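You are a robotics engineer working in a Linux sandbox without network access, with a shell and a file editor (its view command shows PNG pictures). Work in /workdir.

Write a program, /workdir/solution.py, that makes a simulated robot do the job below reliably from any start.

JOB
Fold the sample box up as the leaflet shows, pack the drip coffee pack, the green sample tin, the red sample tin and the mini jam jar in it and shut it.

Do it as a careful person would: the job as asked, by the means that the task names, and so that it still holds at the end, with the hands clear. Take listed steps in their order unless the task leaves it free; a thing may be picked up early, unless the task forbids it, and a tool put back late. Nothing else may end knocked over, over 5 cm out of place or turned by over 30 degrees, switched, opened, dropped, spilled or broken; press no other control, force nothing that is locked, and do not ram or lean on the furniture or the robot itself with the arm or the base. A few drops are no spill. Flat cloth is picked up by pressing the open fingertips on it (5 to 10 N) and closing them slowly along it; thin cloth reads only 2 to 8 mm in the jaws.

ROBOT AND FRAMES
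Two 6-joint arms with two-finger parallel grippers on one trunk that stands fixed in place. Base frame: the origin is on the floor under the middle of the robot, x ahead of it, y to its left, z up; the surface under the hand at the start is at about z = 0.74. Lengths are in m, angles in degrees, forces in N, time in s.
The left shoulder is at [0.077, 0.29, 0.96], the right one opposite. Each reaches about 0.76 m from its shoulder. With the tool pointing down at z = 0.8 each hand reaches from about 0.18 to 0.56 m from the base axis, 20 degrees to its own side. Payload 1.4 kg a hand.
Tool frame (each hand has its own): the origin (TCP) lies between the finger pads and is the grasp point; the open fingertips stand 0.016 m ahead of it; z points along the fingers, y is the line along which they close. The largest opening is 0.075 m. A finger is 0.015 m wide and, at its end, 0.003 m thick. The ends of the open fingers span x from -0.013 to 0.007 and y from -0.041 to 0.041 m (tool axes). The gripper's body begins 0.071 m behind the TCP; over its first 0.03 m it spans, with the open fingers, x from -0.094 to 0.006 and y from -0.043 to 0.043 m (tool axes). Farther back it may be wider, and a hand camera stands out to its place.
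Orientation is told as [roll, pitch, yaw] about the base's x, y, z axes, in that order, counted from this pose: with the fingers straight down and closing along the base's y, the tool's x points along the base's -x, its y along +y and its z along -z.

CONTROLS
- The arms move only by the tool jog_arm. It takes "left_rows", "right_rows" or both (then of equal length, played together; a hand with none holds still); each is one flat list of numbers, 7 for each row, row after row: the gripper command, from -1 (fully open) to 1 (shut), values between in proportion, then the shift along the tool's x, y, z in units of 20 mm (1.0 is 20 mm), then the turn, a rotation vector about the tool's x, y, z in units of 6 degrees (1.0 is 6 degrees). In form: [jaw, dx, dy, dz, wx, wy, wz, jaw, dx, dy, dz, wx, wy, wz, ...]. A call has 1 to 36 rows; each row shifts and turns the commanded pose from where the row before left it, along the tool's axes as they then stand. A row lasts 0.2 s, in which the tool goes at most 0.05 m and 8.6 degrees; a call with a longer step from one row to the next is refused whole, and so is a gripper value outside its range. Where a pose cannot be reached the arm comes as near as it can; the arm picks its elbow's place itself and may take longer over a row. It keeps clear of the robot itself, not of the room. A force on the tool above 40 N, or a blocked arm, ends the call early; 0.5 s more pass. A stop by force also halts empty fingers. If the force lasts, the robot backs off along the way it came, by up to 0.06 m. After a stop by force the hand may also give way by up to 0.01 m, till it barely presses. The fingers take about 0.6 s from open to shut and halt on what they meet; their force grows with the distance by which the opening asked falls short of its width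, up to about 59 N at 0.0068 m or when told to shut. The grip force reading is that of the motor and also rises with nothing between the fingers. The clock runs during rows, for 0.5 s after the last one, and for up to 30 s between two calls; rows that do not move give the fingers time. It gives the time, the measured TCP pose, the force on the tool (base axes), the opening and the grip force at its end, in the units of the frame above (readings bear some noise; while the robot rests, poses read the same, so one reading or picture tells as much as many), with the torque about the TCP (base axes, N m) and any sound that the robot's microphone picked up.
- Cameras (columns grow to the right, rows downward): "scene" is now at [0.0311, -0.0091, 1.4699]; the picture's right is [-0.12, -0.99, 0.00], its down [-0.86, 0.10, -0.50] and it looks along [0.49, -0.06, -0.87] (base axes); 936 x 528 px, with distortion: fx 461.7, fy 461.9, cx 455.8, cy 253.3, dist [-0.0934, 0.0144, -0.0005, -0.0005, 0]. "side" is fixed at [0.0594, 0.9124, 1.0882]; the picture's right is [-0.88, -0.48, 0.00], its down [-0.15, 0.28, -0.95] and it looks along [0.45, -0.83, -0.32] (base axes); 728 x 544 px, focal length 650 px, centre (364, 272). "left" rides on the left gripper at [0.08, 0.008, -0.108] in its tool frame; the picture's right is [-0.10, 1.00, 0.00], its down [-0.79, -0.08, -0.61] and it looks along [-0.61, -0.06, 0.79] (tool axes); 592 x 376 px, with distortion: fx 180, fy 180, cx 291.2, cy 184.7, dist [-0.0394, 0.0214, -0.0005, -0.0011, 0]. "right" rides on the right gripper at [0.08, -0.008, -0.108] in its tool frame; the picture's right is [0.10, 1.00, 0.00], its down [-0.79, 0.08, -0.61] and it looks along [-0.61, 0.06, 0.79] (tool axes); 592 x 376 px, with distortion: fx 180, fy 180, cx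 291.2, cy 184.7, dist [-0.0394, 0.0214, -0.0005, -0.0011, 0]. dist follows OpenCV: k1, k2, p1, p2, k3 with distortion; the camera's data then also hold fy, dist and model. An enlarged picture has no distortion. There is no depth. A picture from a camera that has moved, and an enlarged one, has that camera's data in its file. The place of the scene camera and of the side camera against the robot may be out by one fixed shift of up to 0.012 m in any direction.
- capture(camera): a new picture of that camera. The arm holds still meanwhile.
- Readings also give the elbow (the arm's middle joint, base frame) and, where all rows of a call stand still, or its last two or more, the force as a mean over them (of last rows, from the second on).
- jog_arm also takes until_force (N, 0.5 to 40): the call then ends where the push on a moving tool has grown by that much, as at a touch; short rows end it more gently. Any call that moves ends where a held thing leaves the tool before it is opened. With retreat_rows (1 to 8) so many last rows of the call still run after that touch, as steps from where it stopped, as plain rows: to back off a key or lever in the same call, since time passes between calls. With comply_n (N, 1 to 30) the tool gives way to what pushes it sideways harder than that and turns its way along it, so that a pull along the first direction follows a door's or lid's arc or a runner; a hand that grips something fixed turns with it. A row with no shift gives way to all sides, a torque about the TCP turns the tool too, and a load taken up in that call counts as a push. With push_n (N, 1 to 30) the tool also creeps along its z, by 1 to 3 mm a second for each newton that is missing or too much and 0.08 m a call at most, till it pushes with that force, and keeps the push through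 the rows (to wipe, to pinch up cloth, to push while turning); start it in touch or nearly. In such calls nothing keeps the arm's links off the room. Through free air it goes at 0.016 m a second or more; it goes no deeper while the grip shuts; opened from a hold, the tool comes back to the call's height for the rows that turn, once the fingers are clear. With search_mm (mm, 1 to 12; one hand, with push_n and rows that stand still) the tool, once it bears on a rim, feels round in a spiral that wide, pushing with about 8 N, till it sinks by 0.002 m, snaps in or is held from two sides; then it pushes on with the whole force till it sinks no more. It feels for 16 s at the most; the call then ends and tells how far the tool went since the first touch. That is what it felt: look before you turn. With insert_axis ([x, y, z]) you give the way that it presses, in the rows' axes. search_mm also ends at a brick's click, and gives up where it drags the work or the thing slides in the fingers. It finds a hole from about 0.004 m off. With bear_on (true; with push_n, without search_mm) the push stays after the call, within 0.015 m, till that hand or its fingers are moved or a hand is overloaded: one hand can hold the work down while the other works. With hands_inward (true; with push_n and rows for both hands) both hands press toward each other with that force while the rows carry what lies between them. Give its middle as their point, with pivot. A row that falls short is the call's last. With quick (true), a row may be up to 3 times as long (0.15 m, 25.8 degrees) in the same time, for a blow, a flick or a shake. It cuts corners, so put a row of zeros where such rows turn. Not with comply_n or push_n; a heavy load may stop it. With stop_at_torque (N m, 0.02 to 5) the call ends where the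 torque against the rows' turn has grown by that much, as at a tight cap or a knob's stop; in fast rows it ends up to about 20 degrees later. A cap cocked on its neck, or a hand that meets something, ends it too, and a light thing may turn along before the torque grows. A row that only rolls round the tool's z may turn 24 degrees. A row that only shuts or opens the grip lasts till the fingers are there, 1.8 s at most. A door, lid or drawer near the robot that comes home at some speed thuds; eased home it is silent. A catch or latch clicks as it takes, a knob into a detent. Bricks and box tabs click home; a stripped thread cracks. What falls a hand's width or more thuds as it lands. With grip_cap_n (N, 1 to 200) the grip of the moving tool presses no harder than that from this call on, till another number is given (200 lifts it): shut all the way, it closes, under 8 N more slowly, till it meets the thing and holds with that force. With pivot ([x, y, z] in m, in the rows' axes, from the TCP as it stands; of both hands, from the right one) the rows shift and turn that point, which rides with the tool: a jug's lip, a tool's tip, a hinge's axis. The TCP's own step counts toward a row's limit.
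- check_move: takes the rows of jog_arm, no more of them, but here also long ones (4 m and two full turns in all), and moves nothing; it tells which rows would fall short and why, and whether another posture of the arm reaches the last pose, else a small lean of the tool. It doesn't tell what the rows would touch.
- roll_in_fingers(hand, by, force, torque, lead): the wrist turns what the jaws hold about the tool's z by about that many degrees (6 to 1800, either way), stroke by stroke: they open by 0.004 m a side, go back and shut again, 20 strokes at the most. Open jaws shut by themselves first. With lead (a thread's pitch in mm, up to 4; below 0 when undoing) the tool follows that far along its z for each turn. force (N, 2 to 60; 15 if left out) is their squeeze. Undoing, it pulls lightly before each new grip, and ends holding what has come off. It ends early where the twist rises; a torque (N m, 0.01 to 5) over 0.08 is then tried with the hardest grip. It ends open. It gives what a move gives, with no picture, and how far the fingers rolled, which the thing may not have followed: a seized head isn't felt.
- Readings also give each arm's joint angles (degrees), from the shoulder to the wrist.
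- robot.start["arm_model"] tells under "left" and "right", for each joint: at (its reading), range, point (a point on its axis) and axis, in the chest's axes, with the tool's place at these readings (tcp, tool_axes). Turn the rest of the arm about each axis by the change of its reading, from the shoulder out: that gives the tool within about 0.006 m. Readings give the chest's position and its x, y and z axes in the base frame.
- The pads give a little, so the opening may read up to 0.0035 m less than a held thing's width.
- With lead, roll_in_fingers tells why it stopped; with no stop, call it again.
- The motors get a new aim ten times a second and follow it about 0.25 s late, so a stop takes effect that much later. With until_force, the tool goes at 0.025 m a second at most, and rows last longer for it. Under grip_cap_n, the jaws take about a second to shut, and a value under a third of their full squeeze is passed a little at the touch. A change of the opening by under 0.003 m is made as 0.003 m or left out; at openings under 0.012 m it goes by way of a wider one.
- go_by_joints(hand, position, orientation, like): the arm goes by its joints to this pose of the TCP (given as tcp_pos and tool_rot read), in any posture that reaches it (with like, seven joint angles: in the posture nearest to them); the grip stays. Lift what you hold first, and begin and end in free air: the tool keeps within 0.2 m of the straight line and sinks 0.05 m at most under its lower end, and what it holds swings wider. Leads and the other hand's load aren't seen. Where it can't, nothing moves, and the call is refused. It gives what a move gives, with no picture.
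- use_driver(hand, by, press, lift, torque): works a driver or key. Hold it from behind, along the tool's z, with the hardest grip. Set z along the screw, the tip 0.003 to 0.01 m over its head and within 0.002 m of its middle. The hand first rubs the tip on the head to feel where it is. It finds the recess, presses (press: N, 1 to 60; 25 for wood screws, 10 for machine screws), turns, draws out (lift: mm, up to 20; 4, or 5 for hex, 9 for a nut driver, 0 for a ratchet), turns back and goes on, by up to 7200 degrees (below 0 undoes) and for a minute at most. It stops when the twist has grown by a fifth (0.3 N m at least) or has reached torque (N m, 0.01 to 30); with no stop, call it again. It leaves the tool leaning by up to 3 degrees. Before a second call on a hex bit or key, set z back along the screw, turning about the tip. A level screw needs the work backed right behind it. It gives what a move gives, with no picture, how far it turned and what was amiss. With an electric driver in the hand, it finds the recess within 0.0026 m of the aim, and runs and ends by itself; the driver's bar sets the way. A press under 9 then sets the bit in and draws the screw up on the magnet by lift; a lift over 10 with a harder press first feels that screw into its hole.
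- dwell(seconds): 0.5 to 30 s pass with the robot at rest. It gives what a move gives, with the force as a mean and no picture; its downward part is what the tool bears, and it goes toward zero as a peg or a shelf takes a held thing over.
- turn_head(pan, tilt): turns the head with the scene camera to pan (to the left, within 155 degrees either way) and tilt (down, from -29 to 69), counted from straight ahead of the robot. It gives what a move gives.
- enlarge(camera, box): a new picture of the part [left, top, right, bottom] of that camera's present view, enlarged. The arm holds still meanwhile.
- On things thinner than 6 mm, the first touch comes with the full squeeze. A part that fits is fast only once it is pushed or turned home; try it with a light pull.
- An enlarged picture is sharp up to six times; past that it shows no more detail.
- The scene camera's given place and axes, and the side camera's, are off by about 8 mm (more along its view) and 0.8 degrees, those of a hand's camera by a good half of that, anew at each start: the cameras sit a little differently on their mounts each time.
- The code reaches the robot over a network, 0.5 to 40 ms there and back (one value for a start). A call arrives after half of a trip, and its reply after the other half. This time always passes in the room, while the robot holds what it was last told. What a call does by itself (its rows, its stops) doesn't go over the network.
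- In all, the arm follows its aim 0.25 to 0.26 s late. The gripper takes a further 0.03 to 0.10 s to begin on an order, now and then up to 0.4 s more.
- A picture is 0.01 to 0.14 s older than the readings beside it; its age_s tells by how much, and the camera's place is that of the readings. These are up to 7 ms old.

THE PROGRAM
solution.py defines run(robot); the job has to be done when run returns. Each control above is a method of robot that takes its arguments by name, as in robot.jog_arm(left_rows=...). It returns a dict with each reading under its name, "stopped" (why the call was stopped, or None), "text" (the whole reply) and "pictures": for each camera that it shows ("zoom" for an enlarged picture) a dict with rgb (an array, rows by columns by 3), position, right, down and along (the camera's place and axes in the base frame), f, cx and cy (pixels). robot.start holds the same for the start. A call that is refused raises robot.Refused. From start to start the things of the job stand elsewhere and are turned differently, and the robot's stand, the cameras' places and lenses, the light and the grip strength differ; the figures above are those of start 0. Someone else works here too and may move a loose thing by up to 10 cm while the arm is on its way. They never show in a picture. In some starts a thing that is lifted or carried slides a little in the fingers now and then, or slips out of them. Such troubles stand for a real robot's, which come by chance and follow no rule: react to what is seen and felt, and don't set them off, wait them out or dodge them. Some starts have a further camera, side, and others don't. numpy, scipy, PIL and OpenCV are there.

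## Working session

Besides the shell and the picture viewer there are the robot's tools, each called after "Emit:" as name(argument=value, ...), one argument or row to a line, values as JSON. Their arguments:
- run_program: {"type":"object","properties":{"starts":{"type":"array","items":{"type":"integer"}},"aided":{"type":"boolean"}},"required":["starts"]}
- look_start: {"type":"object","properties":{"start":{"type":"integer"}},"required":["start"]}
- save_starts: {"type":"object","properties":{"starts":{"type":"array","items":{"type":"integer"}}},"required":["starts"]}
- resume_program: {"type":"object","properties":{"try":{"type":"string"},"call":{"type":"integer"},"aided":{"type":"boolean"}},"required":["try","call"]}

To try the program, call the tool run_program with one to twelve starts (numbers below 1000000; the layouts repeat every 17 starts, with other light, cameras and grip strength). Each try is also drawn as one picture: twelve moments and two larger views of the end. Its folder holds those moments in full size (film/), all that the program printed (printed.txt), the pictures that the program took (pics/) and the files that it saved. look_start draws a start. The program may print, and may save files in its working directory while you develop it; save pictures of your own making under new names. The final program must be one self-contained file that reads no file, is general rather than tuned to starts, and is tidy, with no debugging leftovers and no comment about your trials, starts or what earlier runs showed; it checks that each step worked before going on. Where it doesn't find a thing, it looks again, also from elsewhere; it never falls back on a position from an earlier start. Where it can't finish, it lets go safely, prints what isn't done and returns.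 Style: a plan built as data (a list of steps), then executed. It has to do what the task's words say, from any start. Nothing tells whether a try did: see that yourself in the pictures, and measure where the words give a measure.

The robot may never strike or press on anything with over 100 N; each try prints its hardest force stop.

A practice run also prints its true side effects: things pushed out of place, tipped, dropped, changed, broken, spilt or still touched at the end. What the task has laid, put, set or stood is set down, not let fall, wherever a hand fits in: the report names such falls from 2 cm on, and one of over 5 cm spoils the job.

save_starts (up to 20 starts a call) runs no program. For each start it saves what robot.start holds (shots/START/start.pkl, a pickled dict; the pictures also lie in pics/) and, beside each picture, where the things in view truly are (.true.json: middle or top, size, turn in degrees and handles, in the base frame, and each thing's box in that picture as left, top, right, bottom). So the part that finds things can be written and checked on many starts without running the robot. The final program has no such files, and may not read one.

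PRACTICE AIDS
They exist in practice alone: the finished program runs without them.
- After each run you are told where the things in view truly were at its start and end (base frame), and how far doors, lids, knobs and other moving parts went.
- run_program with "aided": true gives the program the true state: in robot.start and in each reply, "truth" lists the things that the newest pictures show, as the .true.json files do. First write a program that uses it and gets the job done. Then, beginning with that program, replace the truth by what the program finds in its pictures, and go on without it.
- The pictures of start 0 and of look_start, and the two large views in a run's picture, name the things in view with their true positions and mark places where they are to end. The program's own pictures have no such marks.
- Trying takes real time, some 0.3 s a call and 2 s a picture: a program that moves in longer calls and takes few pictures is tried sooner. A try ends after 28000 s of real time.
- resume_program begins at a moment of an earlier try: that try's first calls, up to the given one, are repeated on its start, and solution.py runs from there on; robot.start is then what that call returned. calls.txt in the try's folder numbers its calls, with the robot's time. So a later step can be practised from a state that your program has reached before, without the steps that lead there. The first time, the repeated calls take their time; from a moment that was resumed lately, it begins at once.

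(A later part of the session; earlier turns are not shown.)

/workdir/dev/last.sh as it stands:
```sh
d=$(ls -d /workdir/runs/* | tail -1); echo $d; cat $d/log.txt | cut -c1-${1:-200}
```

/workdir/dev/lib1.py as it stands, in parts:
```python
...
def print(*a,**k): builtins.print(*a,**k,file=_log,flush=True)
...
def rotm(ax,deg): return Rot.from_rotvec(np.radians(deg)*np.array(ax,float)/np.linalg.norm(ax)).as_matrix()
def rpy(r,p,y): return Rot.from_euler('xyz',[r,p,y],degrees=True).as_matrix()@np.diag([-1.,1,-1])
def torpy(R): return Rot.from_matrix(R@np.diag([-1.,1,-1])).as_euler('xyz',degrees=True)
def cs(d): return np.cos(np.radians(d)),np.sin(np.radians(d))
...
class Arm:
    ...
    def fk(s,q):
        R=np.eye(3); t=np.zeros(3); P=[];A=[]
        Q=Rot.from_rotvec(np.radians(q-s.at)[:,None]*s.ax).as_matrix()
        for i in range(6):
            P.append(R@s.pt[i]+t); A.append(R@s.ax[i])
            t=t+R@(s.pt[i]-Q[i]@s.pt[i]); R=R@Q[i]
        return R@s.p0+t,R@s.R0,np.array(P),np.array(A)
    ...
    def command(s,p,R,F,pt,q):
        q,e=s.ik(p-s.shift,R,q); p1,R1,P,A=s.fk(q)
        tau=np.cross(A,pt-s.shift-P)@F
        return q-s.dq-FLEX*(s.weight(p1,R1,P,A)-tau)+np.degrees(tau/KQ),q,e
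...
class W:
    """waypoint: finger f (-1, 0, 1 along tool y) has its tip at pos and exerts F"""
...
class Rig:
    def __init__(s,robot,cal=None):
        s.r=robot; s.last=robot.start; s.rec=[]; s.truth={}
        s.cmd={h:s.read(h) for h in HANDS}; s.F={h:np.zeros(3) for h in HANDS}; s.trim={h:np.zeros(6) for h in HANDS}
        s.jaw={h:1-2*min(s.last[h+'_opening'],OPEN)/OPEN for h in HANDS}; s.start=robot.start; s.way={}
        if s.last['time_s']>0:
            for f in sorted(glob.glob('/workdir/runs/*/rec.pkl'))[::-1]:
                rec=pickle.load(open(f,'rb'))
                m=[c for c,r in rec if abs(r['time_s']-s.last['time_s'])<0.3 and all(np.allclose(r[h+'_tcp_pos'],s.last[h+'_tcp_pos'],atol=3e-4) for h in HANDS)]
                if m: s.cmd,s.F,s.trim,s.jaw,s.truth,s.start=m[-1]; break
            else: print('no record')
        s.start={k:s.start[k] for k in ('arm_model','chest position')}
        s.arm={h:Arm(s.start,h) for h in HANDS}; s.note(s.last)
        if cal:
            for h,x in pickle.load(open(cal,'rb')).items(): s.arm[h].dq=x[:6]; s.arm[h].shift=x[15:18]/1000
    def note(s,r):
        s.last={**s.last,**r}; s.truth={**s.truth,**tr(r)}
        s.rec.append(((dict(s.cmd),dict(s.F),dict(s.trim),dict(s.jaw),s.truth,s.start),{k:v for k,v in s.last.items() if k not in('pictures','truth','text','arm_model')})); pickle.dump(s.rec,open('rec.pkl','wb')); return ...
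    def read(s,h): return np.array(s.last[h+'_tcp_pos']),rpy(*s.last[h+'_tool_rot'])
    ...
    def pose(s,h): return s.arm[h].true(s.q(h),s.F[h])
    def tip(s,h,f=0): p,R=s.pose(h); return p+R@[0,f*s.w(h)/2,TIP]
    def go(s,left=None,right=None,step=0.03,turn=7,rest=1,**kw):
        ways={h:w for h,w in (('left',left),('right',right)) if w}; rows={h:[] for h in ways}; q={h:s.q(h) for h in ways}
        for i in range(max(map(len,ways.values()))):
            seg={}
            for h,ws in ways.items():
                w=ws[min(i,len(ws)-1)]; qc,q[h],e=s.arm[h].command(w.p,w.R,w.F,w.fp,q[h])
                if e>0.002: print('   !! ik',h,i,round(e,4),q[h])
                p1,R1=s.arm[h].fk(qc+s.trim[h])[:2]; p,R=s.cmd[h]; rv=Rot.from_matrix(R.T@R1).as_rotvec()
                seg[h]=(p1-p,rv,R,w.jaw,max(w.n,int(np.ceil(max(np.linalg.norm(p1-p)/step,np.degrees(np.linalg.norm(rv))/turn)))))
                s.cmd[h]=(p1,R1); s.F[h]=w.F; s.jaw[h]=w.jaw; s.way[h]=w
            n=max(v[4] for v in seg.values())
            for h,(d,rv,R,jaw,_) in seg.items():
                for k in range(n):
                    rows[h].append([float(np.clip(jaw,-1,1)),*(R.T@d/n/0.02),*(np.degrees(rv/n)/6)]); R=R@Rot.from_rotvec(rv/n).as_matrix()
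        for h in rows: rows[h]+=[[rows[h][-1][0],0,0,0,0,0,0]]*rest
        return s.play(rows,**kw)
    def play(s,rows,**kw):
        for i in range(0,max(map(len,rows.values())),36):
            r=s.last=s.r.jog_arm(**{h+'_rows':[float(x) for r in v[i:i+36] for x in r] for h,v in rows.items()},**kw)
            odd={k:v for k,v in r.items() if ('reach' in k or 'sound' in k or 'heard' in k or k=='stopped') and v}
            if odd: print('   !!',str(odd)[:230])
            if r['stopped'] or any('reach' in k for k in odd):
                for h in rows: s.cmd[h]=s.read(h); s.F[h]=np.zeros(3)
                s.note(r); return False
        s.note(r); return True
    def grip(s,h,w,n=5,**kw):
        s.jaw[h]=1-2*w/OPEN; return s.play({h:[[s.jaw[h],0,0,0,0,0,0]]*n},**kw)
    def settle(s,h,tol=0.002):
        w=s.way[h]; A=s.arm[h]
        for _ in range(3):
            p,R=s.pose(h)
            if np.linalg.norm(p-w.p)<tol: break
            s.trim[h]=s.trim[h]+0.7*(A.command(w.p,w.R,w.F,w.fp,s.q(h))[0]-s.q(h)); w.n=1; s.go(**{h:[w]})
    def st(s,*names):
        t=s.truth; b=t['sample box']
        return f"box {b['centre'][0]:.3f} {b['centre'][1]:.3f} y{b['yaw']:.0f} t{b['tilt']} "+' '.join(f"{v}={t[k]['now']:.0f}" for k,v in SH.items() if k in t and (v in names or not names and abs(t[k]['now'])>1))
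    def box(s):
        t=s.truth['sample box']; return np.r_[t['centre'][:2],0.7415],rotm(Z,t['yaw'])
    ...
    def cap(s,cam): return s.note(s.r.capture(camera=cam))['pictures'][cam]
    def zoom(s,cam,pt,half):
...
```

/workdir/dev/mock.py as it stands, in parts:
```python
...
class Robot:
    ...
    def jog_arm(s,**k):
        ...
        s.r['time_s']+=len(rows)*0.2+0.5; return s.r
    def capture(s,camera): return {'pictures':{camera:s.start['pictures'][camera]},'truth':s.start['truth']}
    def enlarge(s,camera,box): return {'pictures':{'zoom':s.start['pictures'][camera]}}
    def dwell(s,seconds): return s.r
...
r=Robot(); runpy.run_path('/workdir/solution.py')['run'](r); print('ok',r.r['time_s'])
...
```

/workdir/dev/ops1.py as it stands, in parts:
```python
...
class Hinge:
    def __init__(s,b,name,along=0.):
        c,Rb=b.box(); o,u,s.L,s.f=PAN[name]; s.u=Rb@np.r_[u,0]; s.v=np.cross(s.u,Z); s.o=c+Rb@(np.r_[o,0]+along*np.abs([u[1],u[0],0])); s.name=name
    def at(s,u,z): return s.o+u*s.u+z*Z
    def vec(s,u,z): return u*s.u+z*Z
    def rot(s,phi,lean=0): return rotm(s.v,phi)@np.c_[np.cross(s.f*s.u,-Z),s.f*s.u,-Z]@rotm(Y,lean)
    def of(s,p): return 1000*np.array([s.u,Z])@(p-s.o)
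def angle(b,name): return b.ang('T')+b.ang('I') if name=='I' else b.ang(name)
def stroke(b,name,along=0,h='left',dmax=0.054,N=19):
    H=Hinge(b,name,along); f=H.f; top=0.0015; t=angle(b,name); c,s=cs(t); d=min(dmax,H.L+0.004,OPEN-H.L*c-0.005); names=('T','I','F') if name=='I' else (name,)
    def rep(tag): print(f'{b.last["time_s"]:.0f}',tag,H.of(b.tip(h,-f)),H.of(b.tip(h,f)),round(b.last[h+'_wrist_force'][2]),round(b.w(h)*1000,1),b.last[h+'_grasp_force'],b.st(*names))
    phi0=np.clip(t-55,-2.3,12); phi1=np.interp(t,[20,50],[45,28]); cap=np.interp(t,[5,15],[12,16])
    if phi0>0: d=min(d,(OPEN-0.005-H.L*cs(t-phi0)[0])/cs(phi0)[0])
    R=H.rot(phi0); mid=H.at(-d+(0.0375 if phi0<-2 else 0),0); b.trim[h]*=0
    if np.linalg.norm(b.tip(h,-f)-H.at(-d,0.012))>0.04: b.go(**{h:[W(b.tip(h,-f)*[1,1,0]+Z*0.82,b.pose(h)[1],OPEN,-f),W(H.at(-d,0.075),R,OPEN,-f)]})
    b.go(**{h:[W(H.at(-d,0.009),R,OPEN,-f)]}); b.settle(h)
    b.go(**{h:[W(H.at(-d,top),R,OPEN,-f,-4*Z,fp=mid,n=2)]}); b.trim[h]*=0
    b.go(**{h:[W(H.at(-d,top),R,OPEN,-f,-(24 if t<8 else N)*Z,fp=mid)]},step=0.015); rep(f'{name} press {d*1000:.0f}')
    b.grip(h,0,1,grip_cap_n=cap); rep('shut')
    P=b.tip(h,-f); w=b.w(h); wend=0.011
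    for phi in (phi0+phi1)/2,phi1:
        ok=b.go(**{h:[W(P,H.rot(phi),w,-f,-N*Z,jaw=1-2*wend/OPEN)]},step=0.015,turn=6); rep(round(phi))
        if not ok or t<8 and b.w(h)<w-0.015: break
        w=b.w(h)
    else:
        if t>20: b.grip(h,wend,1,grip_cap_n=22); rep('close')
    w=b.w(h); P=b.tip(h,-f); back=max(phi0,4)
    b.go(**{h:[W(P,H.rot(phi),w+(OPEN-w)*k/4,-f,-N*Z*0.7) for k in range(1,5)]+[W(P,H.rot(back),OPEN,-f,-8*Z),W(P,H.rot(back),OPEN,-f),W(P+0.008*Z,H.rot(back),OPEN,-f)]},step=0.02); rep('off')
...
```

```bash
cd /workdir; sh dev/last.sh 130
```

```text
/workdir/runs/025_start12
   !! {'left hand out of reach, approached as far as the arm can': "row 2 (row 2: the arm would meet the robot's body; short by 0.
10 L press 19 [-17.3   2.2] [57.6 -0.2] 21 75.0 0.0 box 0.353 0.104 y1 t0 L=0
16 shut [-13.8   2.4] [51.6  0. ] 21 65.4 12.3 box 0.350 0.103 y1 t0 L=0
18 21 [-8.7  0.1] [49.4 23.9] 32 62.8 10.1 box 0.350 0.103 y1 t0 L=31
19 45 [-2.6  6.6] [27.5 39. ] 25 44.2 0.1 box 0.353 0.103 y1 t0 L=27
   !! {'stopped': 'stopped in row 11 (left hand): the arm was blocked (hand on something outside); the commanded pose is now the m
22 off [-0.   4.9] [71.4 27.1] 3 74.8 0.0 box 0.353 0.103 y1 t0 L=27
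26 L press 25 [-26.1   3.2] [48.7  0.5] 22 74.8 0.0 box 0.361 0.104 y2 t0 L=27
32 shut [-21.4   3.4] [38.4  0.8] 22 59.8 11.1 box 0.357 0.104 y2 t0 L=27
33 19 [-16.9   4.7] [30.7 22.4] 20 50.8 5.9 box 0.359 0.103 y2 t0 L=56
35 41 [-11.9   7.8] [17.2 34.7] 20 39.6 11.5 box 0.365 0.103 y3 t0 L=74
36 close [-11.1  11.2] [14.9 35.5] 22 35.6 13.7 box 0.365 0.103 y3 t0 L=77
39 off [-15.9  14.6] [58.7 20. ] -1 74.8 0.2 box 0.368 0.102 y3 t0 L=38
44 L press 30 [-29.1   3.5] [45.4  0.7] 23 74.6 0.1 box 0.368 0.102 y3 t0 L=38
50 shut [-17.7   3.1] [7.2 0.9] 20 25.0 10.6 box 0.362 0.101 y3 t0 L=84
52 16 [-9.5  4.8] [3.8 9. ] 19 14.0 6.5 box 0.363 0.101 y3 t0 L=108
54 35 [-8.3  6.6] [ 0.1 13. ] 19 10.6 0.0 box 0.364 0.101 y3 t0 L=124
54 close [-8.3  6.6] [ 0.1 13. ] 19 10.6 0.1 box 0.364 0.101 y3 t0 L=124
57 off [-9.9  9.4] [64.7 15.5] -1 74.8 0.0 box 0.364 0.101 y3 t0 L=64
62 L press 42 [-40.3   3.3] [33.  16.2] 22 74.4 0.1 box 0.364 0.101 y3 t0 L=64
68 shut [-9.5  4.6] [2.8 7. ] 19 12.6 6.6 box 0.361 0.100 y3 t0 L=102
70 19 [-7.9  4.8] [2.5 8.4] 20 11.0 0.0 box 0.361 0.100 y3 t0 L=106
71 28 [-7.8  5.5] [ 1.4 10.5] 20 10.4 0.0 box 0.361 0.100 y3 t0 L=114
72 close [-8.1  5.3] [ 1.1 10.2] 20 10.4 0.0 box 0.362 0.100 y3 t0 L=114
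75 off [-10.1   8.3] [63.6 21.4] -1 74.8 0.0 box 0.362 0.100 y3 t0 L=64
81 L press 42 [-40.6   3.6] [32.7 16.4] 22 74.4 0.1 box 0.362 0.100 y3 t0 L=64
87 shut [-0.9  4.5] [2.2 5.2] 14 3.2 5.6 box 0.362 0.098 y3 t0 L=100
89 19 [-1.8  4.7] [8.3 8.3] 20 10.8 0.0 box 0.362 0.098 y3 t0 L=97
90 28 [-1.9  5.4] [ 7.5 10.4] 21 10.6 0.0 box 0.362 0.098 y3 t0 L=105
90 close [-2.4  5.5] [ 6.9 10.5] 21 10.6 0.1 box 0.362 0.098 y3 t0 L=105
93 off [-5.3  9.9] [68.5 22.9] 0 75.0 0.1 box 0.362 0.098 y3 t0 L=64
98 L press 42 [-40.5   3.7] [33.1 16.9] 22 74.8 0.0 box 0.362 0.098 y3 t0 L=64
104 shut [-10.9   4.1] [3.2 6.8] 22 14.4 12.4 box 0.360 0.097 y3 t0 L=102
106 19 [-11.1   4.5] [3.7 9.7] 21 15.6 0.0 box 0.360 0.097 y3 t0 L=103
108 28 [-9.6  5.7] [ 0.9 11.4] 18 12.0 0.1 box 0.360 0.097 y3 t0 L=116
109 close [-9.9  5.8] [ 0.3 11.3] 19 11.6 0.0 box 0.360 0.097 y3 t0 L=117
112 off [-13.    9.6] [60.9 22.6] -1 75.0 0.0 box 0.360 0.097 y3 t0 L=65
117 L press 42 [-39.1   3.3] [34.2 17. ] 22 74.6 0.0 box 0.360 0.097 y3 t0 L=65
123 shut [-9.1  4.5] [2.9 6.9] 18 12.2 6.6 box 0.358 0.096 y3 t0 L=102
124 19 [-8.  5.] [4.5 9.4] 21 13.2 0.0 box 0.359 0.096 y3 t0 L=103
126 28 [-7.3  5.7] [ 1.8 10.7] 20 10.4 0.0 box 0.359 0.096 y3 t0 L=113
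126 close [-7.3  5.7] [ 1.8 10.7] 20 10.4 0.0 box 0.359 0.096 y3 t0 L=113
129 off [-8.2  8.9] [65.3 23. ] 0 74.8 0.1 box 0.359 0.096 y3 t0 L=65
134 L press 42 [-40.4   3.6] [32.6 17.5] 22 74.4 0.1 box 0.359 0.096 y3 t0 L=65
140 shut [-3.5  4.3] [2.  5.6] 20 5.6 3.9 box 0.359 0.095 y3 t0 L=101
142 19 [-3.6  4.7] [6.8 8.5] 21 11.0 0.1 box 0.360 0.094 y3 t0 L=99
143 28 [-3.1  5.7] [ 6.4 10.9] 20 10.8 0.1 box 0.360 0.094 y3 t0 L=106
144 close [-3.1  5.7] [ 6.4 10.9] 20 10.8 0.0 box 0.360 0.094 y3 t0 L=106
146 off [-4.3  9.5] [69.4 23.3] 1 75.0 0.1 box 0.360 0.094 y3 t0 L=65
151 L press 42 [-40.2   3.2] [33.2 16.9] 22 74.6 0.1 box 0.360 0.094 y3 t0 L=65
157 shut [-9.7  4.5] [3.6 7.2] 17 13.6 6.4 box 0.358 0.093 y3 t0 L=102
158 19 [-10.2   4.7] [0.4 8.3] 20 11.2 2.7 box 0.358 0.093 y3 t0 L=109
159 28 [-9.8  5.6] [-0.3 10.6] 20 10.8 0.1 box 0.358 0.093 y3 t0 L=116
160 close [-9.8  5.6] [-0.3 10.6] 20 10.8 0.1 box 0.358 0.093 y3 t0 L=116
162 off [-11.4   9. ] [62.3 22.9] 0 75.0 0.2 box 0.358 0.093 y3 t0 L=65
169 L press 42 [-41.1   3.5] [32.1 17.8] 23 74.6 0.2 box 0.358 0.093 y3 t0 L=65
175 shut [-7.7  4.4] [2.4 6.6] 18 10.4 6.3 box 0.358 0.092 y3 t0 L=102
176 19 [-6.7  4.7] [3.3 8.3] 20 10.6 0.0 box 0.359 0.092 y4 t0 L=101
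177 28 [-6.7  5.6] [ 2.4 10.6] 19 10.4 0.1 box 0.359 0.092 y4 t0 L=109
178 close [-6.7  5.6] [ 2.4 10.6] 19 10.4 0.1 box 0.359 0.092 y4 t0 L=109
180 off [-7.4  8.6] [66. 23.] -1 74.8 0.0 box 0.359 0.092 y4 t0 L=65
190 R press 20 [-20.9   3.8] [53.5  0.3] 25 74.4 0.1 box 0.359 0.092 y4 t0 R=0
196 shut [-12.6   2.9] [52.2  0.2] 25 64.8 9.7 box 0.360 0.092 y4 t0 R=0
197 21 [-11.9   4.5] [47.2 25.6] 24 62.8 8.2 box 0.360 0.092 y4 t0 R=29
199 45 [-10.6   6. ] [20.3 35.1] 21 42.4 0.1 box 0.361 0.092 y3 t0 R=12
202 off [-8.8  9.4] [65.9 14.3] 0 74.8 0.0 box 0.361 0.091 y3 t0 R=12
209 R press 21 [-21.3   3.7] [53.  -0.1] 20 74.4 0.1 box 0.361 0.091 y3 t0 R=12
214 shut [-9.7  3. ] [51.2  0.1] 21 61.0 10.3 box 0.363 0.091 y4 t0 R=12
215 21 [-5.9  4.7] [45.5 23.5] 21 54.8 7.6 box 0.361 0.091 y3 t0 R=39
217 45 [-2.9  6.1] [29.1 38. ] 22 45.2 17.2 box 0.357 0.090 y3 t0 R=59
220 off [ 1.8 13.2] [76.4 18.7] 0 74.8 0.1 box 0.357 0.090 y3 t0 R=23
226 R press 24 [-26.4   4.4] [47.9  0. ] 21 74.4 0.1 box 0.357 0.090 y3 t0 R=23
232 shut [-11.6   3.4] [47.1  0.8] 20 58.8 11.8 box 0.358 0.090 y3 t0 R=24
234 20 [-6.3  4.3] [38.6 20.2] 20 47.6 5.9 box 0.353 0.090 y3 t0 R=49
235 43 [-5.4  6.3] [24.8 34.8] 22 41.6 14.1 box 0.351 0.090 y2 t0 R=71
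236 close [-4.9  6.6] [24.8 34.6] 23 40.8 17.0 box 0.351 0.090 y2 t0 R=72
239 off [ 0.6 12.7] [75.4 18.2] 1 75.0 0.0 box 0.351 0.090 y2 t0 R=34
245 R press 28 [-30.8   4.1] [43.7  0.1] 21 74.6 0.0 box 0.351 0.090 y2 t0 R=34
251 shut [-11.8   3.6] [7.1 1.7] 21 19.0 11.0 box 0.354 0.089 y2 t0 R=82
253 17 [-7.8  4.5] [4.  7.9] 22 12.2 7.7 box 0.353 0.089 y2 t0 R=106
254 37 [-9.3  4.9] [-0.7 11.1] 23 10.6 0.0 box 0.353 0.089 y2 t0 R=123
255 close [-9.5  4.7] [-1. 11.] 22 10.6 0.1 box 0.353 0.089 y2 t0 R=123
258 off [-6.  10.7] [68.8 16. ] 0 75.0 0.0 box 0.353 0.089 y2 t0 R=64
265 R press 42 [-41.3   3.8] [32.7 14.7] 22 74.8 0.1 box 0.350 0.090 y2 t0 R=64
271 shut [-33.4   4. ] [2.8 7.7] 22 36.4 10.5 box 0.352 0.089 y2 t0 R=98
272 18 [-30.4   4.2] [-6.3 11.5] 20 25.2 3.7 box 0.352 0.089 y2 t0 R=133
274 28 [-19.2   6.2] [-8.1 12.3] 16 12.6 3.4 box 0.352 0.089 y2 t0 R=134
274 close [-18.8   6.3] [-8.3 12. ] 15 12.0 4.5 box 0.352 0.089 y2 t0 R=134
277 off [-16.5  10. ] [57.5 21.1] -1 74.8 0.2 box 0.351 0.089 y2 t0 R=74
284 R press 47 [-48.    3.5] [25.2 17.9] 21 74.6 0.1 box 0.349 0.090 y2 t0 R=74
289 shut [-42.7   4.1] [ 0.  10.8] 21 43.2 9.6 box 0.350 0.089 y2 t0 R=117
291 20 [-42.5   4.5] [-9.4 15.2] 19 34.8 5.8 box 0.350 0.089 y2 t0 R=135
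292 28 [-30.1   6.1] [-12.2  15.8] 16 20.4 2.5 box 0.350 0.089 y2 t0 R=137
293 close [-22.    8.4] [-11.6  14.3] 16 12.0 5.8 box 0.350 0.089 y2 t0 R=137
296 off [-19.4  12.4] [53.8 27.8] 1 74.8 0.0 box 0.349 0.088 y2 t0 R=78
301 R press 50 [-50.2   3.5] [22.8 18. ] 22 74.4 0.1 box 0.348 0.089 y2 t0 R=78
308 shut [-38.6   4.2] [-3.  10.7] 21 36.2 4.0 box 0.349 0.088 y2 t0 R=134
310 20 [-25.7   5.1] [-6.4 12.3] 18 20.6 2.1 box 0.349 0.088 y2 t0 R=135
311 28 [-18.4   5.9] [-8.4 11.7] 15 11.6 5.5 box 0.349 0.088 y2 t0 R=135
311 close [-17.9   6.3] [-7.9 12.1] 16 11.6 4.8 box 0.348 0.088 y2 t0 R=135
314 off [-16.    9.2] [57.5 24.4] 0 75.0 0.0 box 0.347 0.087 y2 t0 R=79
321 R press 51 [-52.3   3.9] [20.9 19.3] 22 74.8 0.0 box 0.341 0.089 y2 t0 R=79
326 shut [-49.8   3.8] [-6.7 10.4] 20 43.6 9.8 box 0.341 0.089 y2 t0 R=124
329 20 [-30.6   6. ] [-12.7  13. ] 14 19.2 1.7 box 0.341 0.089 y2 t0 R=135
330 28 [-28.8   6.4] [-20.2  11.4] 16 10.0 6.7 box 0.336 0.084 y4 t0 R=134
331 close [-29.9   5.9] [-19.9  11.7] 14 11.6 3.9 box 0.335 0.084 y4 t0 R=134
334 off [-27.2  10. ] [46.2 25.7] 0 75.0 0.1 box 0.334 0.084 y4 t0 R=79
341 R press 51 [-50.3   3.7] [22.9 19. ] 22 74.8 0.0 box 0.333 0.084 y4 t0 R=79
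346 shut [-46.7   4. ] [-2.5 11. ] 21 44.8 9.9 box 0.335 0.084 y4 t0 R=132
348 20 [-44.4   4.8] [-10.6  16.1] 13 35.6 0.6 box 0.334 0.083 y4 t0 R=136
349 28 [-35.4   6. ] [-13.8  17.7] 15 24.6 4.5 box 0.334 0.083 y4 t0 R=138
350 close [-24.9   9.3] [-13.3  16. ] 16 13.4 4.9 box 0.334 0.083 y4 t0 R=139
352 off [-23.   13.3] [50.5 28.4] -2 75.0 0.0 box 0.333 0.083 y4 t0 R=81
359 R press 53 [-54.4   3.6] [18.9 18.6] 22 74.8 0.1 box 0.333 0.083 y4 t0 R=81
365 shut [-13.    4.5] [-2.1  7.1] 15 11.2 5.5 box 0.328 0.082 y3 t0 R=104
366 20 [-11.7   4.5] [-1.8  7.8] 21 10.4 0.1 box 0.325 0.081 y3 t0 R=102
367 28 [-12.2   4.8] [-3.   9.4] 23 10.2 0.1 box 0.325 0.081 y3 t0 R=109
367 close [-12.2   4.8] [-3.   9.4] 22 10.2 0.0 box 0.325 0.081 y3 t0 R=109
370 off [-10.8   8.6] [62.5 23.5] 0 74.8 0.1 box 0.325 0.081 y3 t0 R=81
```

```bash
cd /workdir; python - <<'E'
s=open('dev/ops1.py').read()
s=s[:s.index('def stroke')]+'''def span(L,d,t,phi):
    if t-phi<90: return L*cs(t-phi)[0]+d*cs(phi)[0]+0.0015
    return (d*cs(t)[1]+0.0015)/cs(t-phi)[1]
def stroke(b,name,along=0,h='left',N=22,phi1=43,hold=0):
    H=Hinge(b,name,along); f=H.f; L=H.L; top=0.0015; t=angle(b,name); c,s=cs(t); names=('T','I','F') if name=='I' else (name,)
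    def rep(tag): print(f'{b.last["time_s"]:.0f}',tag,H.of(b.tip(h,-f)),H.of(b.tip(h,f)),round(b.last[h+'_wrist_force'][2]),round(b.w(h)*1000,1),b.last[h+'_grasp_force'],b.st(*names))
    phi0=np.interp(t,[7,8,35,70],[-2.3,-0.5,1,12]); d=min(0.045,(OPEN-0.0045-L*cs(t-phi0)[0])/cs(phi0)[0]); cap=12
    R=H.rot(phi0); mid=H.at(-d+(0.0375 if phi0<-2 else 0),0); b.trim[h]*=0
    if np.linalg.norm(b.tip(h,-f)-H.at(-d,0.012))>0.04: b.go(**{h:[W(b.tip(h,-f)*[1,1,0]+Z*0.82,b.pose(h)[1],OPEN,-f),W(H.at(-d,0.075),R,OPEN,-f)]})
    b.go(**{h:[W(H.at(-d,0.009),R,OPEN,-f)]}); b.settle(h)
    b.go(**{h:[W(H.at(-d,top),R,OPEN,-f,-4*Z,fp=mid,n=2)]}); b.trim[h]*=0
    b.go(**{h:[W(H.at(-d,top),R,OPEN,-f,-(N+2)*Z,fp=mid)]},step=0.015); rep(f'{name} press {d*1000:.0f}')
    P=b.tip(h,-f); d=min(d+0.002,-H.of(P)[0]/1000); w=span(L,d,t,phi0); hh=L*cs(t-phi0)[1]-d*cs(phi0)[1]
    ws=[W(P,R,w,-f,-(N+2)*Z,fp=mid,jaw=1-2*(w-0.006)/OPEN,n=4)]
    for phi in np.linspace(phi0,phi1,9)[1:]:
        t=max(t,min(135,phi+np.degrees(np.arcsin(min(1,(d*cs(phi)[1]+hh)/L))))); t=min(t,phi+75); w=span(L,d,t,phi)
        ws.append(W(P,H.rot(phi),w,-f,-N*Z,jaw=1-2*(w-0.007)/OPEN))
    ok=b.go(**{h:ws},step=0.02,turn=8,grip_cap_n=cap); rep(f'roll {t:.0f} {w*1000:.0f}')
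    if ok and t-phi>42:
        ws=[]
        for t in np.linspace(t,138,6)[1:]:
            w=span(L,d,t,phi); ws.append(W(P,H.rot(phi),w,-f,-N*Z,jaw=1-2*max(0.013,w-0.007)/OPEN))
        ok=b.go(**{h:ws},step=0.02,turn=8,grip_cap_n=18,rest=2); rep(f'close {w*1000:.0f}')
        if hold and angle(b,name)>125: b.note(b.r.dwell(seconds=hold)); rep('held')
    w=b.w(h); P=b.tip(h,-f); back=max(phi0,4)
    b.go(**{h:[W(P,H.rot(phi-(phi-back)*k/8),w+(OPEN-w)*k/4,-f,-N*Z*0.6) for k in range(1,5)]+[W(P,H.rot(back),OPEN,-f,-8*Z),W(P,H.rot(back),OPEN,-f),W(P+0.008*Z,H.rot(back),OPEN,-f)]},step=0.02); rep('off')
def fold(b,name,goal,along=0,**kw):
    for k in range(6):
        if angle(b,name)>=goal: break
        stroke(b,name,along,**kw)
def drag(b,h,pos,goal,yaw,N=8):
    c,Rb=b.box(); R=Rb@rpy(0,0,-90); P=c+Rb@np.r_[pos,0.0015]; b.trim[h]*=0
    b.go(**{h:[W(P+0.06*Z,R),W(P+0.008*Z,R),W(P,R,F=-N*Z,n=3)]}); b.cap(h)
    for k in range(3):
        c,Rb=b.box(); P=b.tip(h); R=b.pose(h)[1]; Q=rotm(Z,yaw)@Rb.T; P1=np.r_[goal,0.7415]+Q@(P-c); dv=P1-P; dist=np.linalg.norm(dv)
        print('drag',b.st('F'))
        if dist<0.006: break
        R=rpy(0,0,torpy(R)[2]); F=-N*Z+0.5*N*dv/dist
        b.go(**{h:[W(P,R,F=F),W(P1,Q@R,F=F,n=5),W(P1,Q@R,F=-N*Z)]},step=0.015)
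    P=b.tip(h); b.go(**{h:[W(P,R),W(P+0.07*Z,R)]}); print('dragged',b.st('F'))
'''
open('dev/ops1.py','w').write(s)
E
cat > /tmp/body.py <<'E'
def run(robot):
    b=Rig(robot,'/workdir/runs/021_start12/cal.pkl'); c,Rb=b.box()
    b.go(right=[W([0.3,-0.3,0.92],rpy(0,0,0))])
    drag(b,'left',(0,0.05),(0.39,0.104),0); b.cap('left')
    fold(b,'L',70,0.02)
    fold(b,'R',70,0.02,hold=25); b.zoom('side',b.box()[0],0.15)
E
cat dev/lib1.py dev/ops1.py /tmp/body.py > solution.py; python dev/mock.py 12
```

```text
ok 157.19999999999996
```

Emit:
run_program(
  starts=[12],
  aided=true,
)

```text
start 12: the program ran to its end; ended at 196 s after 111 calls; force stops 5, the hardest at 46 N; side effects: sb box is still touched; picture: runs/026_start12/film.png
truly, at the start (base frame, m): sample box middle [0.353, 0.104, 0.741], turned 1.0 degrees; drip coffee pack middle [0.291, -0.306, 0.754], turned -16.0 degrees; sample box inside top [0.353, 0.105, 0.743], turned 1.0 degrees; sample tin middle [0.35, -0.15, 0.754], turned 6.0 degrees; sample tin middle [0.428, -0.322, 0.754], turned -27.0 degrees; mini jam jar middle [0.236, -0.138, 0.757], turned -81.0 degrees; sample box left front ear middle [0.244, -0.004, 0.741], turned to -0.0 degrees (shut 90.0, open 0.0); sample box left side middle [0.242, 0.101, 0.741], turned to 0.0 degrees (shut 90.0, open 0.0); sample box front wall middle [0.356, -0.001, 0.741], turned to -0.0 degrees (shut 90.0, open 0.0); sample box wall top middle [0.356, -0.029, 0.741], turned to -0.0 degrees (shut 90.0, open 0.0); sample box inner wall middle [0.357, -0.057, 0.741], turned to -0.0 degrees (shut 90.0, open 0.0); sample box left back ear middle [0.24, 0.205, 0.741], turned to 0.0 degrees (shut 90.0, open 0.0); sample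 box back wall middle [0.351, 0.208, 0.741], turned to -0.0 degrees (shut 90.0, open 0.0); sample box right front ear middle [0.467, 0.001, 0.741], turned to -0.0 degrees (shut 90.0, open 0.0); sample box right side middle [0.465, 0.106, 0.741], turned to 0.0 degrees (shut 90.0, open 0.0); sample box right back ear middle [0.463, 0.21, 0.741], turned to 0.0 degrees (shut 90.0, open 0.0)
truly, at the end (base frame, m): sample box middle [0.559, 0.14, 0.741], turned 8.0 degrees; drip coffee pack middle [0.291, -0.306, 0.754], turned -16.0 degrees; sample box inside top [0.559, 0.141, 0.743], turned 8.0 degrees; sample tin middle [0.35, -0.15, 0.754], turned 6.0 degrees; sample tin middle [0.428, -0.322, 0.754], turned -27.0 degrees; mini jam jar middle [0.236, -0.138, 0.757], turned -81.0 degrees; sample box back wall middle [0.544, 0.243, 0.742], turned to 0.1 degrees (shut 90.0, open 0.0); sample box left back ear middle [0.443, 0.228, 0.761], turned to -1.2 degrees (shut 90.0, open 0.0); sample box left side middle [0.458, 0.125, 0.761], turned to 51.0 degrees (shut 90.0, open 0.0); sample box lid middle [0.53, 0.341, 0.742], turned to -0.1 degrees (shut 90.0, open 0.0); sample box right back ear middle [0.655, 0.258, 0.742], turned to 0.3 degrees (shut 90.0, open 0.0); sample box left lid wing middle [0.43, 0.329, 0.742], turned to 0.0 degrees (shut 90.0, open 0.0); sample box right side middle [0.67, 0.156, 0.742], turned to 0.2 degrees (shut 90.0, open 0.0); sample box front wall middle [0.574, 0.036, 0.742], turned to 0.1 degrees (shut 90.0, open 0.0); sample box right lid wing middle [0.63, 0.359, 0.742], turned to 0.3 degrees (shut 90.0, open 0.0); sample box left front ear middle [0.473, 0.021, 0.761], turned to -0.0 degrees (shut 90.0, open 0.0)
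truly, parts that move: sample box left front ear turns from 90 (shut) to 0 (open) degrees: -0 at the start, -0 to -0 on the way, -0 at the end; sample box left side turns from 90 (shut) to 0 (open) degrees: 0 at the start, 0 to 130.6 on the way, 51 at the end; sample box front wall turns from 90 (shut) to 0 (open) degrees: -0 at the start, -0 to 0.4 on the way, 0.1 at the end; sample box wall top turns from 90 (shut) to 0 (open) degrees: -0 at the start, -0 to 0.1 on the way, -0 at the end; sample box inner wall turns from 90 (shut) to 0 (open) degrees: -0 at the start, -0 to -0 on the way, 0 at the end; sample box left back ear turns from 90 (shut) to 0 (open) degrees: 0 at the start, -1.4 to 0 on the way, -1.2 at the end; sample box back wall turns from 90 (shut) to 0 (open) degrees: -0 at the start, -0.1 to 0.1 on the way, 0.1 at the end; sample box right front ear turns from 90 (shut) to 0 (open) degrees: -0 at the start, -0 to -0 on the way, 0 at the end
```

```bash
cd /workdir; sh dev/last.sh 130
```

```text
/workdir/runs/026_start12
drag box 0.353 0.104 y1 t0 F=-0
drag box 0.381 0.103 y1 t0 F=0
drag box 0.390 0.103 y1 t0 F=0
dragged box 0.390 0.103 y1 t0 F=0
19 L press 20 [-19.5   3.2] [55.2  0.5] 24 74.8 0.1 box 0.390 0.103 y1 t0 L=0
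   !! {'stopped': 'stopped in row 13 (left hand): the held thing left the tool; the commanded pose is now the measured one'}
23 roll 62 64 [-6.7 14. ] [32.2 53.1] 1 55.2 0.0 box 0.390 0.102 y1 t0 L=26
26 off [-15.5   7.1] [59.2  8.9] 0 74.8 0.0 box 0.390 0.102 y1 t0 L=26
32 L press 25 [-20.3  -1.5] [54.1  0.2] 34 74.4 0.0 box 0.397 0.102 y2 t0 L=26
36 roll 88 52 [-22.8   6.3] [10.9 37. ] 26 45.6 3.5 box 0.397 0.102 y2 t0 L=87
38 close 15 [-22.5   6.4] [-14.2  14. ] 28 11.2 0.1 box 0.397 0.102 y2 t0 L=131
41 off [-30.7   4.6] [43.9  7. ] 2 74.6 0.0 box 0.399 0.102 y2 t0 L=64
47 L press 41 [-39.5   2.5] [33.3 15.8] 31 74.0 0.0 box 0.412 0.103 y3 t0 L=64
   !! ik left 8 0.0101 [ 29.2  68.3  60.5  88.   69.3 -66.1]
   !! {'stopped': 'stopped in row 13 (left hand): the force on the tool passed its limit at 40 N (the readings are from after the 
51 roll 118 43 [-43.9   6.2] [-15.2  30.4] 6 37.6 0.0 box 0.412 0.102 y3 t0 L=110
54 off [-45.3   5.5] [28.5 18.8] 0 75.0 0.1 box 0.417 0.102 y3 t0 L=64
60 L press 41 [-39.4   2.8] [33.7 16.6] 29 74.4 0.0 box 0.419 0.102 y3 t0 L=64
   !! ik left 8 0.0403 [ 27.8  72.9  50.4  88.   69.5 -66.4]
   !! {'stopped': 'stopped in row 14 (left hand): the force on the tool passed its limit at 40 N (the readings are from after the 
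63 roll 118 43 [-44.    5.6] [-15.2  27.8] 4 36.4 0.5 box 0.420 0.101 y4 t0 L=119
   !! ik left 0 0.0064 [ 28.6  68.2  57.2  88.   70.8 -64.4]
66 off [-44.6   5.4] [29.3 18.3] 0 75.0 0.0 box 0.426 0.100 y4 t0 L=65
72 L press 42 [-38.9   2. ] [34.2 15.9] 28 74.4 0.1 box 0.427 0.100 y4 t0 L=65
   !! ik left 7 0.0093 [ 28.2  69.7  54.9  88.   70.4 -63.9]
   !! ik left 8 0.0626 [ 27.5  76.6  42.5  88.   69.1 -65.9]
   !! {'stopped': 'stopped in row 13 (left hand): the force on the tool passed its limit at 46 N (the readings are from after the 
75 roll 118 43 [-66.4   1.2] [-37.4  19.3] 21 34.2 0.0 box 0.447 0.091 y6 t0 L=123
   !! ik left 0 0.0865 [ 28.2  87.9  15.7  88.   70.5 -63.9]
   !! ik left 1 0.0253 [ 29.2  73.7  43.9  88.   71.8 -61.8]
80 off [-53.1   8.1] [19.8 24.9] 0 74.8 0.0 box 0.484 0.082 y11 t0 L=66
89 L press 42 [-37.    1.8] [36.1 15.4] 24 74.4 0.1 box 0.484 0.081 y11 t0 L=66
   !! ik left 5 0.0514 [ 28.   81.4  26.2  88.   71.2 -55.2]
   !! ik left 6 0.1266 [ 27.2  80.5  27.   88.   69.3 -57.2]
   !! ik left 7 0.1365 [ 26.3  81.   27.   85.5  67.6 -59.2]
   !! ik left 8 0.1467 [ 25.6  81.3  27.   83.1  66.  -61.3]
   !! {'stopped': 'stopped in row 14 (left hand): the force on the tool passed its limit at 40 N (the readings are from after the 
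92 roll 118 42 [-51.5   6. ] [-15.6  22.9] 4 39.6 0.1 box 0.493 0.077 y12 t0 L=110
   !! ik left 0 0.1058 [ 26.3  76.1  36.5  78.7  67.5 -58.8]
   !! ik left 1 0.0984 [ 27.3  75.5  36.5  80.4  69.2 -56.7]
   !! ik left 2 0.0536 [ 28.4  91.2   3.6  88.   71.  -54.7]
   !! ik left 3 0.2248 [ 29.6 118.    2.   88.   72.9 -52.7]
   !! ik left 4 0.2242 [ 33.8 118.    2.   88.   82.5 -45.6]
   !! ik left 5 0.2242 [ 33.8 118.    2.   88.   82.5 -45.7]
   !! ik left 6 0.2316 [ 33.8 118.    2.   88.   82.5 -45.7]
   !! {'stopped': 'stopped in row 15 (left hand): the arm was blocked (hand on something outside); the commanded pose is now the m
96 off [-92.1   3.4] [-21.2  26.9] 3 74.8 1.2 box 0.537 0.059 y13 t0 L=67
   !! ik left 0 0.0284 [ 29.   74.8  21.9  88.   72.5 -53.1]
   !! ik left 1 0.0822 [ 22.3  72.9  27.   75.9  88.7 -54.9]
   !! ik left 0 0.0931 [ 22.3  79.1  27.   74.6  88.7 -54.9]
   !! ik left 0 0.0931 [ 22.3  79.1  27.   74.6  88.7 -54.9]
   !! ik left 0 0.0931 [ 22.3  79.1  27.   74.6  88.7 -54.9]
   !! ik left 0 0.0931 [ 22.3  79.1  27.   74.6  88.7 -54.9]
   !! ik left 0 0.0926 [ 22.3  79.8  27.   73.9  88.7 -54.9]
   !! ik left 0 0.0926 [ 22.3  79.8  27.   73.9  88.7 -54.9]
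   !! {'stopped': 'stopped in row 9 (left hand): the arm was blocked (hand on something outside); the commanded pose is now the me
105 R press 20 [-93.    4.5] [-18.1   4.4] 3 75.0 0.1 box 0.610 0.106 y4 t0 R=0
   !! ik left 0 0.011 [ 22.8  80.4  24.1  77.2  88.7 -54.2]
110 roll 64 65 [-99.7   1.5] [-55.2  39.6] 26 58.6 0.1 box 0.610 0.106 y4 t0 R=0
113 off [-105.4    3. ] [-30.5   6.5] 2 75.0 0.1 box 0.611 0.107 y4 t0 R=0
   !! ik left 1 0.1469 [ 17.7  69.5  35.4  73.2  89.3 -68.9]
   !! ik left 0 0.1417 [ 17.7  75.7  34.5  68.7  89.2 -68.8]
   !! {'stopped': 'stopped in row 3 (left hand): the force on the tool passed its limit at 40 N (the readings are from after the s
   !! ik left 0 0.1374 [ 17.7  74.9  36.   66.7  89.2 -69. ]
   !! ik left 0 0.1436 [ 17.7  76.3  33.3  69.8  89.2 -68.8]
   !! ik left 0 0.1473 [ 17.7  78.4  29.1  72.6  89.2 -68.6]
   !! ik left 0 0.148 [ 17.7  80.1  27.   73.1  89.2 -68.6]
   !! ik left 0 0.148 [ 17.7  80.1  27.   73.2  89.2 -68.6]
   !! {'stopped': 'stopped in row 11 (left hand): the arm was blocked (hand on something outside); the commanded pose is now the m
123 R press 20 [-171.3    5.3] [-96.5   1.7] 2 75.0 0.0 box 0.599 0.110 y3 t0 R=0
   !! {'left hand out of reach, approached as far as the arm can': 'row 8 (row 8: joint 4 at its end (1 is at the shoulder); short
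126 roll 64 65 [-216.1   13. ] [-148.6   -2.1] 22 69.2 1.0 box 0.555 0.121 y4 t0 R=0
129 off [-258.3   10.6] [-185.4    1. ] 15 73.6 0.0 box 0.521 0.129 y6 t0 R=0
   !! ik left 1 0.0492 [ 17.9  72.3  27.   76.4  89.1 -66.2]
   !! {'left hand out of reach, approached as far as the arm can': 'row 7 (row 7: joint 4 at its end (1 is at the shoulder); short
   !! ik left 0 0.0592 [ 17.9  78.9  27.   75.2  89.1 -66.2]
   !! ik left 0 0.0598 [ 17.9  78.7  27.4  75.2  89.1 -66.2]
   !! ik left 0 0.0596 [ 17.9  78.3  28.3  74.8  89.1 -66.2]
   !! ik left 0 0.0592 [ 17.9  78.9  27.   75.2  89.1 -66.2]
   !! ik left 0 0.0597 [ 17.9  79.6  27.   74.7  89.1 -66.2]
   !! ik left 0 0.0583 [ 17.9  78.1  30.1  73.   89.1 -66.2]
   !! {'stopped': 'stopped in row 10 (left hand): the arm was blocked (hand on something outside); the commanded pose is now the m
139 R press 20 [-86.4   5.6] [-12.9   2.9] 1 73.6 0.0 box 0.607 0.116 y6 t0 R=0
   !! {'stopped': 'stopped in row 19 (left hand): the arm was blocked (hand on something outside); the commanded pose is now the m
144 roll 64 65 [-83.5   6.6] [-40.5  46.1] 2 58.4 0.1 box 0.607 0.117 y6 t0 R=0
147 off [-88.4  12.8] [-13.5  16. ] 2 75.0 0.1 box 0.603 0.116 y7 t0 R=0
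   !! ik left 1 0.1307 [ 16.7  85.8   2.   88.   89.1 -66.6]
   !! ik left 0 0.1376 [ 16.7  79.4  27.   74.   89.1 -66.6]
   !! ik left 0 0.1377 [ 16.7  79.4  27.   74.   89.1 -66.6]
   !! ik left 0 0.1377 [ 16.7  79.4  27.   74.   89.1 -66.6]
   !! ik left 0 0.1377 [ 16.7  79.4  27.   74.   89.1 -66.6]
   !! ik left 0 0.1371 [ 16.7  80.   27.2  73.2  89.1 -66.6]
   !! ik left 0 0.1346 [ 16.7  77.9  31.3  70.8  89.1 -66.7]
   !! {'stopped': 'stopped in row 11 (left hand): the arm was blocked (hand on something outside); the commanded pose is now the m
157 R press 20 [-151.8    4.4] [-77.   3.] 2 75.0 0.1 box 0.608 0.117 y6 t0 R=0
   !! {'left hand out of reach, approached as far as the arm can': 'row 8 (row 8: joint 4 at its end (1 is at the shoulder); short
159 roll 64 65 [-180.5    8.1] [-112.    -2.1] 21 69.4 1.8 box 0.581 0.123 y7 t0 R=0
163 off [-212.2    6.5] [-137.5    0.4] 15 75.0 0.1 box 0.558 0.128 y10 t0 R=0
   !! ik left 1 0.0905 [ 16.3  83.3   5.8  88.   89.  -64. ]
   !! {'left hand out of reach, approached as far as the arm can': 'row 5 (row 5: joint 4 at its end (1 is at the shoulder); short
   !! ik left 0 0.0857 [ 16.3  74.8  35.6  69.1  89.  -64.1]
   !! ik left 0 0.0899 [ 16.2  76.8  31.6  72.2  89.  -64. ]
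   !! ik left 0 0.0923 [ 16.2  79.1  27.   74.8  89.  -63.9]
   !! ik left 0 0.0923 [ 16.2  79.1  27.   74.8  89.  -63.9]
   !! ik left 0 0.0918 [ 16.2  79.8  27.   74.1  89.  -63.9]
   !! ik left 0 0.0918 [ 16.2  79.8  27.   74.1  89.  -63.9]
   !! {'stopped': 'stopped in row 11 (left hand): the arm was blocked (hand on something outside); the commanded pose is now the m
172 R press 20 [-111.4    5.4] [-36.5   2.4] 2 75.0 0.1 box 0.608 0.131 y6 t0 R=0
177 roll 64 65 [-113.2    3.9] [-70.6  40.8] 24 56.4 0.1 box 0.602 0.132 y7 t0 R=0
180 off [-116.3   10.6] [-41.4  14.2] 1 75.0 0.1 box 0.602 0.132 y7 t0 R=0
   !! ik left 1 0.1253 [ 15.4  85.8   2.   88.   89.2 -67.9]
   !! ik left 0 0.1326 [ 15.4  79.4  27.   74.1  89.1 -67.9]
   !! ik left 0 0.1326 [ 15.4  79.4  27.   74.1  89.1 -67.9]
   !! ik left 0 0.1326 [ 15.4  79.4  27.   74.1  89.1 -67.9]
   !! ik left 0 0.1317 [ 15.4  78.5  28.8  73.1  89.1 -67.9]
   !! ik left 0 0.1311 [ 15.4  79.1  28.9  72.4  89.1 -67.9]
   !! ik left 0 0.1302 [ 15.4  78.4  30.4  71.5  89.1 -67.9]
   !! {'stopped': 'stopped in row 10 (left hand): the arm was blocked (hand on something outside); the commanded pose is now the m
190 R press 20 [-144.9    2.5] [-70.    1.9] 1 75.0 0.0 box 0.602 0.132 y7 t0 R=0
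   !! ik left 1 0.2677 [ 15.9 118.    2.   88.   91.3 -67. ]
   !! ik left 2 0.275 [ 16.7 118.    2.   88.   93.7 -66.3]
   !! ik left 3 0.2823 [ 17.6 118.    2.   88.   96.2 -65.7]
   !! ik left 4 0.2896 [ 18.6 118.    2.   88.   98.9 -65.2]
   !! ik left 5 0.2968 [ 19.7 118.    2.   88.  101.7 -64.9]
   !! ik left 6 0.3039 [ 20.8 118.    2.   88.  104.6 -64.8]
   !! ik left 7 0.3111 [ 22.  118.    2.   88.  107.7 -65. ]
   !! ik left 8 0.3185 [ 23.2 118.    2.   88.  110.9 -65.4]
   !! {'left hand out of reach, approached as far as the arm can': 'row 8 (row 8: joint 4 at its end (1 is at the shoulder); short
192 roll 64 65 [-167.7    5.6] [-98.7  -2.7] 21 69.6 1.8 box 0.580 0.137 y7 t0 R=0
196 off [-194.7    5.2] [-119.9    0. ] 16 75.0 0.1 box 0.559 0.140 y8 t0 R=0
```

```bash
cd /workdir; python - <<'E'
s=open('dev/lib1.py').read()
s=s.replace("if e>0.002: print('   !! ik',h,i,round(e,4),q[h])","if e>0.003: raise RuntimeError(f'ik {h} {i} {e:.3f} {q[h]}')")
s=s.replace("if odd: print('   !!',str(odd)[:230])","if odd: print('   !!',' '.join(map(str,odd.values()))[:100])")
s=s.replace("for h in rows: s.cmd[h]=s.read(h); s.F[h]=np.zeros(3)\n","for h in rows: s.cmd[h]=s.read(h); s.F[h]=np.zeros(3); s.lost[h]=True\n")
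s=s.replace("s.way={}","s.way={}; s.lost={h:True for h in HANDS}")
s=s.replace("    def grip(s","""    def jump(s,h,w):
        qc,q,e=s.arm[h].command(w.p,w.R,w.F,w.fp,s.q(h))
        if e>0.003: raise RuntimeError(f'ik {h} {e:.3f} {q}')
        p,R=s.arm[h].fk(qc)[:2]; r=s.r.go_by_joints(hand=h,position=p.tolist(),orientation=torpy(R).tolist(),like=np.insert(qc,2,0).tolist())
        s.cmd[h]=(p,R); s.F[h]=w.F; s.way[h]=w; s.lost[h]=False; s.trim[h]=np.zeros(6); s.note(r)
        if r['stopped']: print('   !!',r['stopped'][:100])
        print('jump',h,(s.read(h)[0]-p)*1000,s.q(h)-qc)
    def grip(s""")
open('dev/lib1.py','w').write(s)
s=open('dev/ops1.py').read()
s=s.replace("def rot(s,phi,lean=0): return rotm(s.v,phi)@np.c_[np.cross(s.f*s.u,-Z),s.f*s.u,-Z]@rotm(Y,lean)","def rot(s,phi): return rotm(s.v,phi)@np.c_[np.cross(s.f*s.u,-Z),s.f*s.u,-Z]@rotm(Y,s.lean)")
s=s.replace("s.name=name\n","s.name=name; s.lean=-15 if name=='L' else 0\n")
s=s.replace("phi1=43","phi1=40")
s=s.replace("""    if np.linalg.norm(b.tip(h,-f)-H.at(-d,0.012))>0.04: b.go(**{h:[W(b.tip(h,-f)*[1,1,0]+Z*0.82,b.pose(h)[1],OPEN,-f),W(H.at(-d,0.075),R,OPEN,-f)]})
""","""    if np.linalg.norm(b.tip(h,-f)-H.at(-d,0.012))>0.04: b.go(**{h:[W(b.tip(h,-f)*[1,1,0]+Z*0.82,b.pose(h)[1],OPEN,-f),W(H.at(-d,0.075),R,OPEN,-f)]})
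    if b.lost[h]: b.jump(h,W(H.at(-d,0.02),R,OPEN,-f))
""")
s=s.replace("if hold and angle(b,name)>125: b.note(b.r.dwell(seconds=hold)); rep('held')","if hold and angle(b,name)>122: b.note(b.r.dwell(seconds=hold)); rep('held')")
s=s.replace("""def fold(b,name,goal,along=0,**kw):
    for k in range(6):
        if angle(b,name)>=goal: break
        stroke(b,name,along,**kw)
""","""def fold(b,name,goal,along=0,**kw):
    for k in range(5):
        if angle(b,name)>=goal: break
        stroke(b,name,along,**kw)
""")
open('dev/ops1.py','w').write(s)
s=open('dev/mock.py').read()
s=s.replace("    def capture(","""    def go_by_joints(s,hand,position,orientation,like=None):
        s.c[hand]=(np.array(position),G['rpy'](*orientation)); s.r[hand+'_joint angles']=like or s.r[hand+'_joint angles']; return s.jog_arm(**{hand+'_rows':[-1,0,0,0,0,0,0]})
    def capture(""")
open('dev/mock.py','w').write(s)
E
cat > /tmp/body.py <<'E'
def run(robot):
    b=Rig(robot,'/workdir/runs/021_start12/cal.pkl'); c,Rb=b.box()
    b.go(right=[W([0.3,-0.3,0.92],rpy(0,0,0))])
    drag(b,'left',(0,0.05),(0.372,0.104),0); b.cap('left')
    fold(b,'L',70,0.02,hold=5)
    fold(b,'R',70,0.02,hold=25); b.zoom('side',b.box()[0],0.15)
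E
cat dev/lib1.py dev/ops1.py /tmp/body.py > solution.py; python dev/mock.py 12
```

```text
ok 137.89999999999995
```

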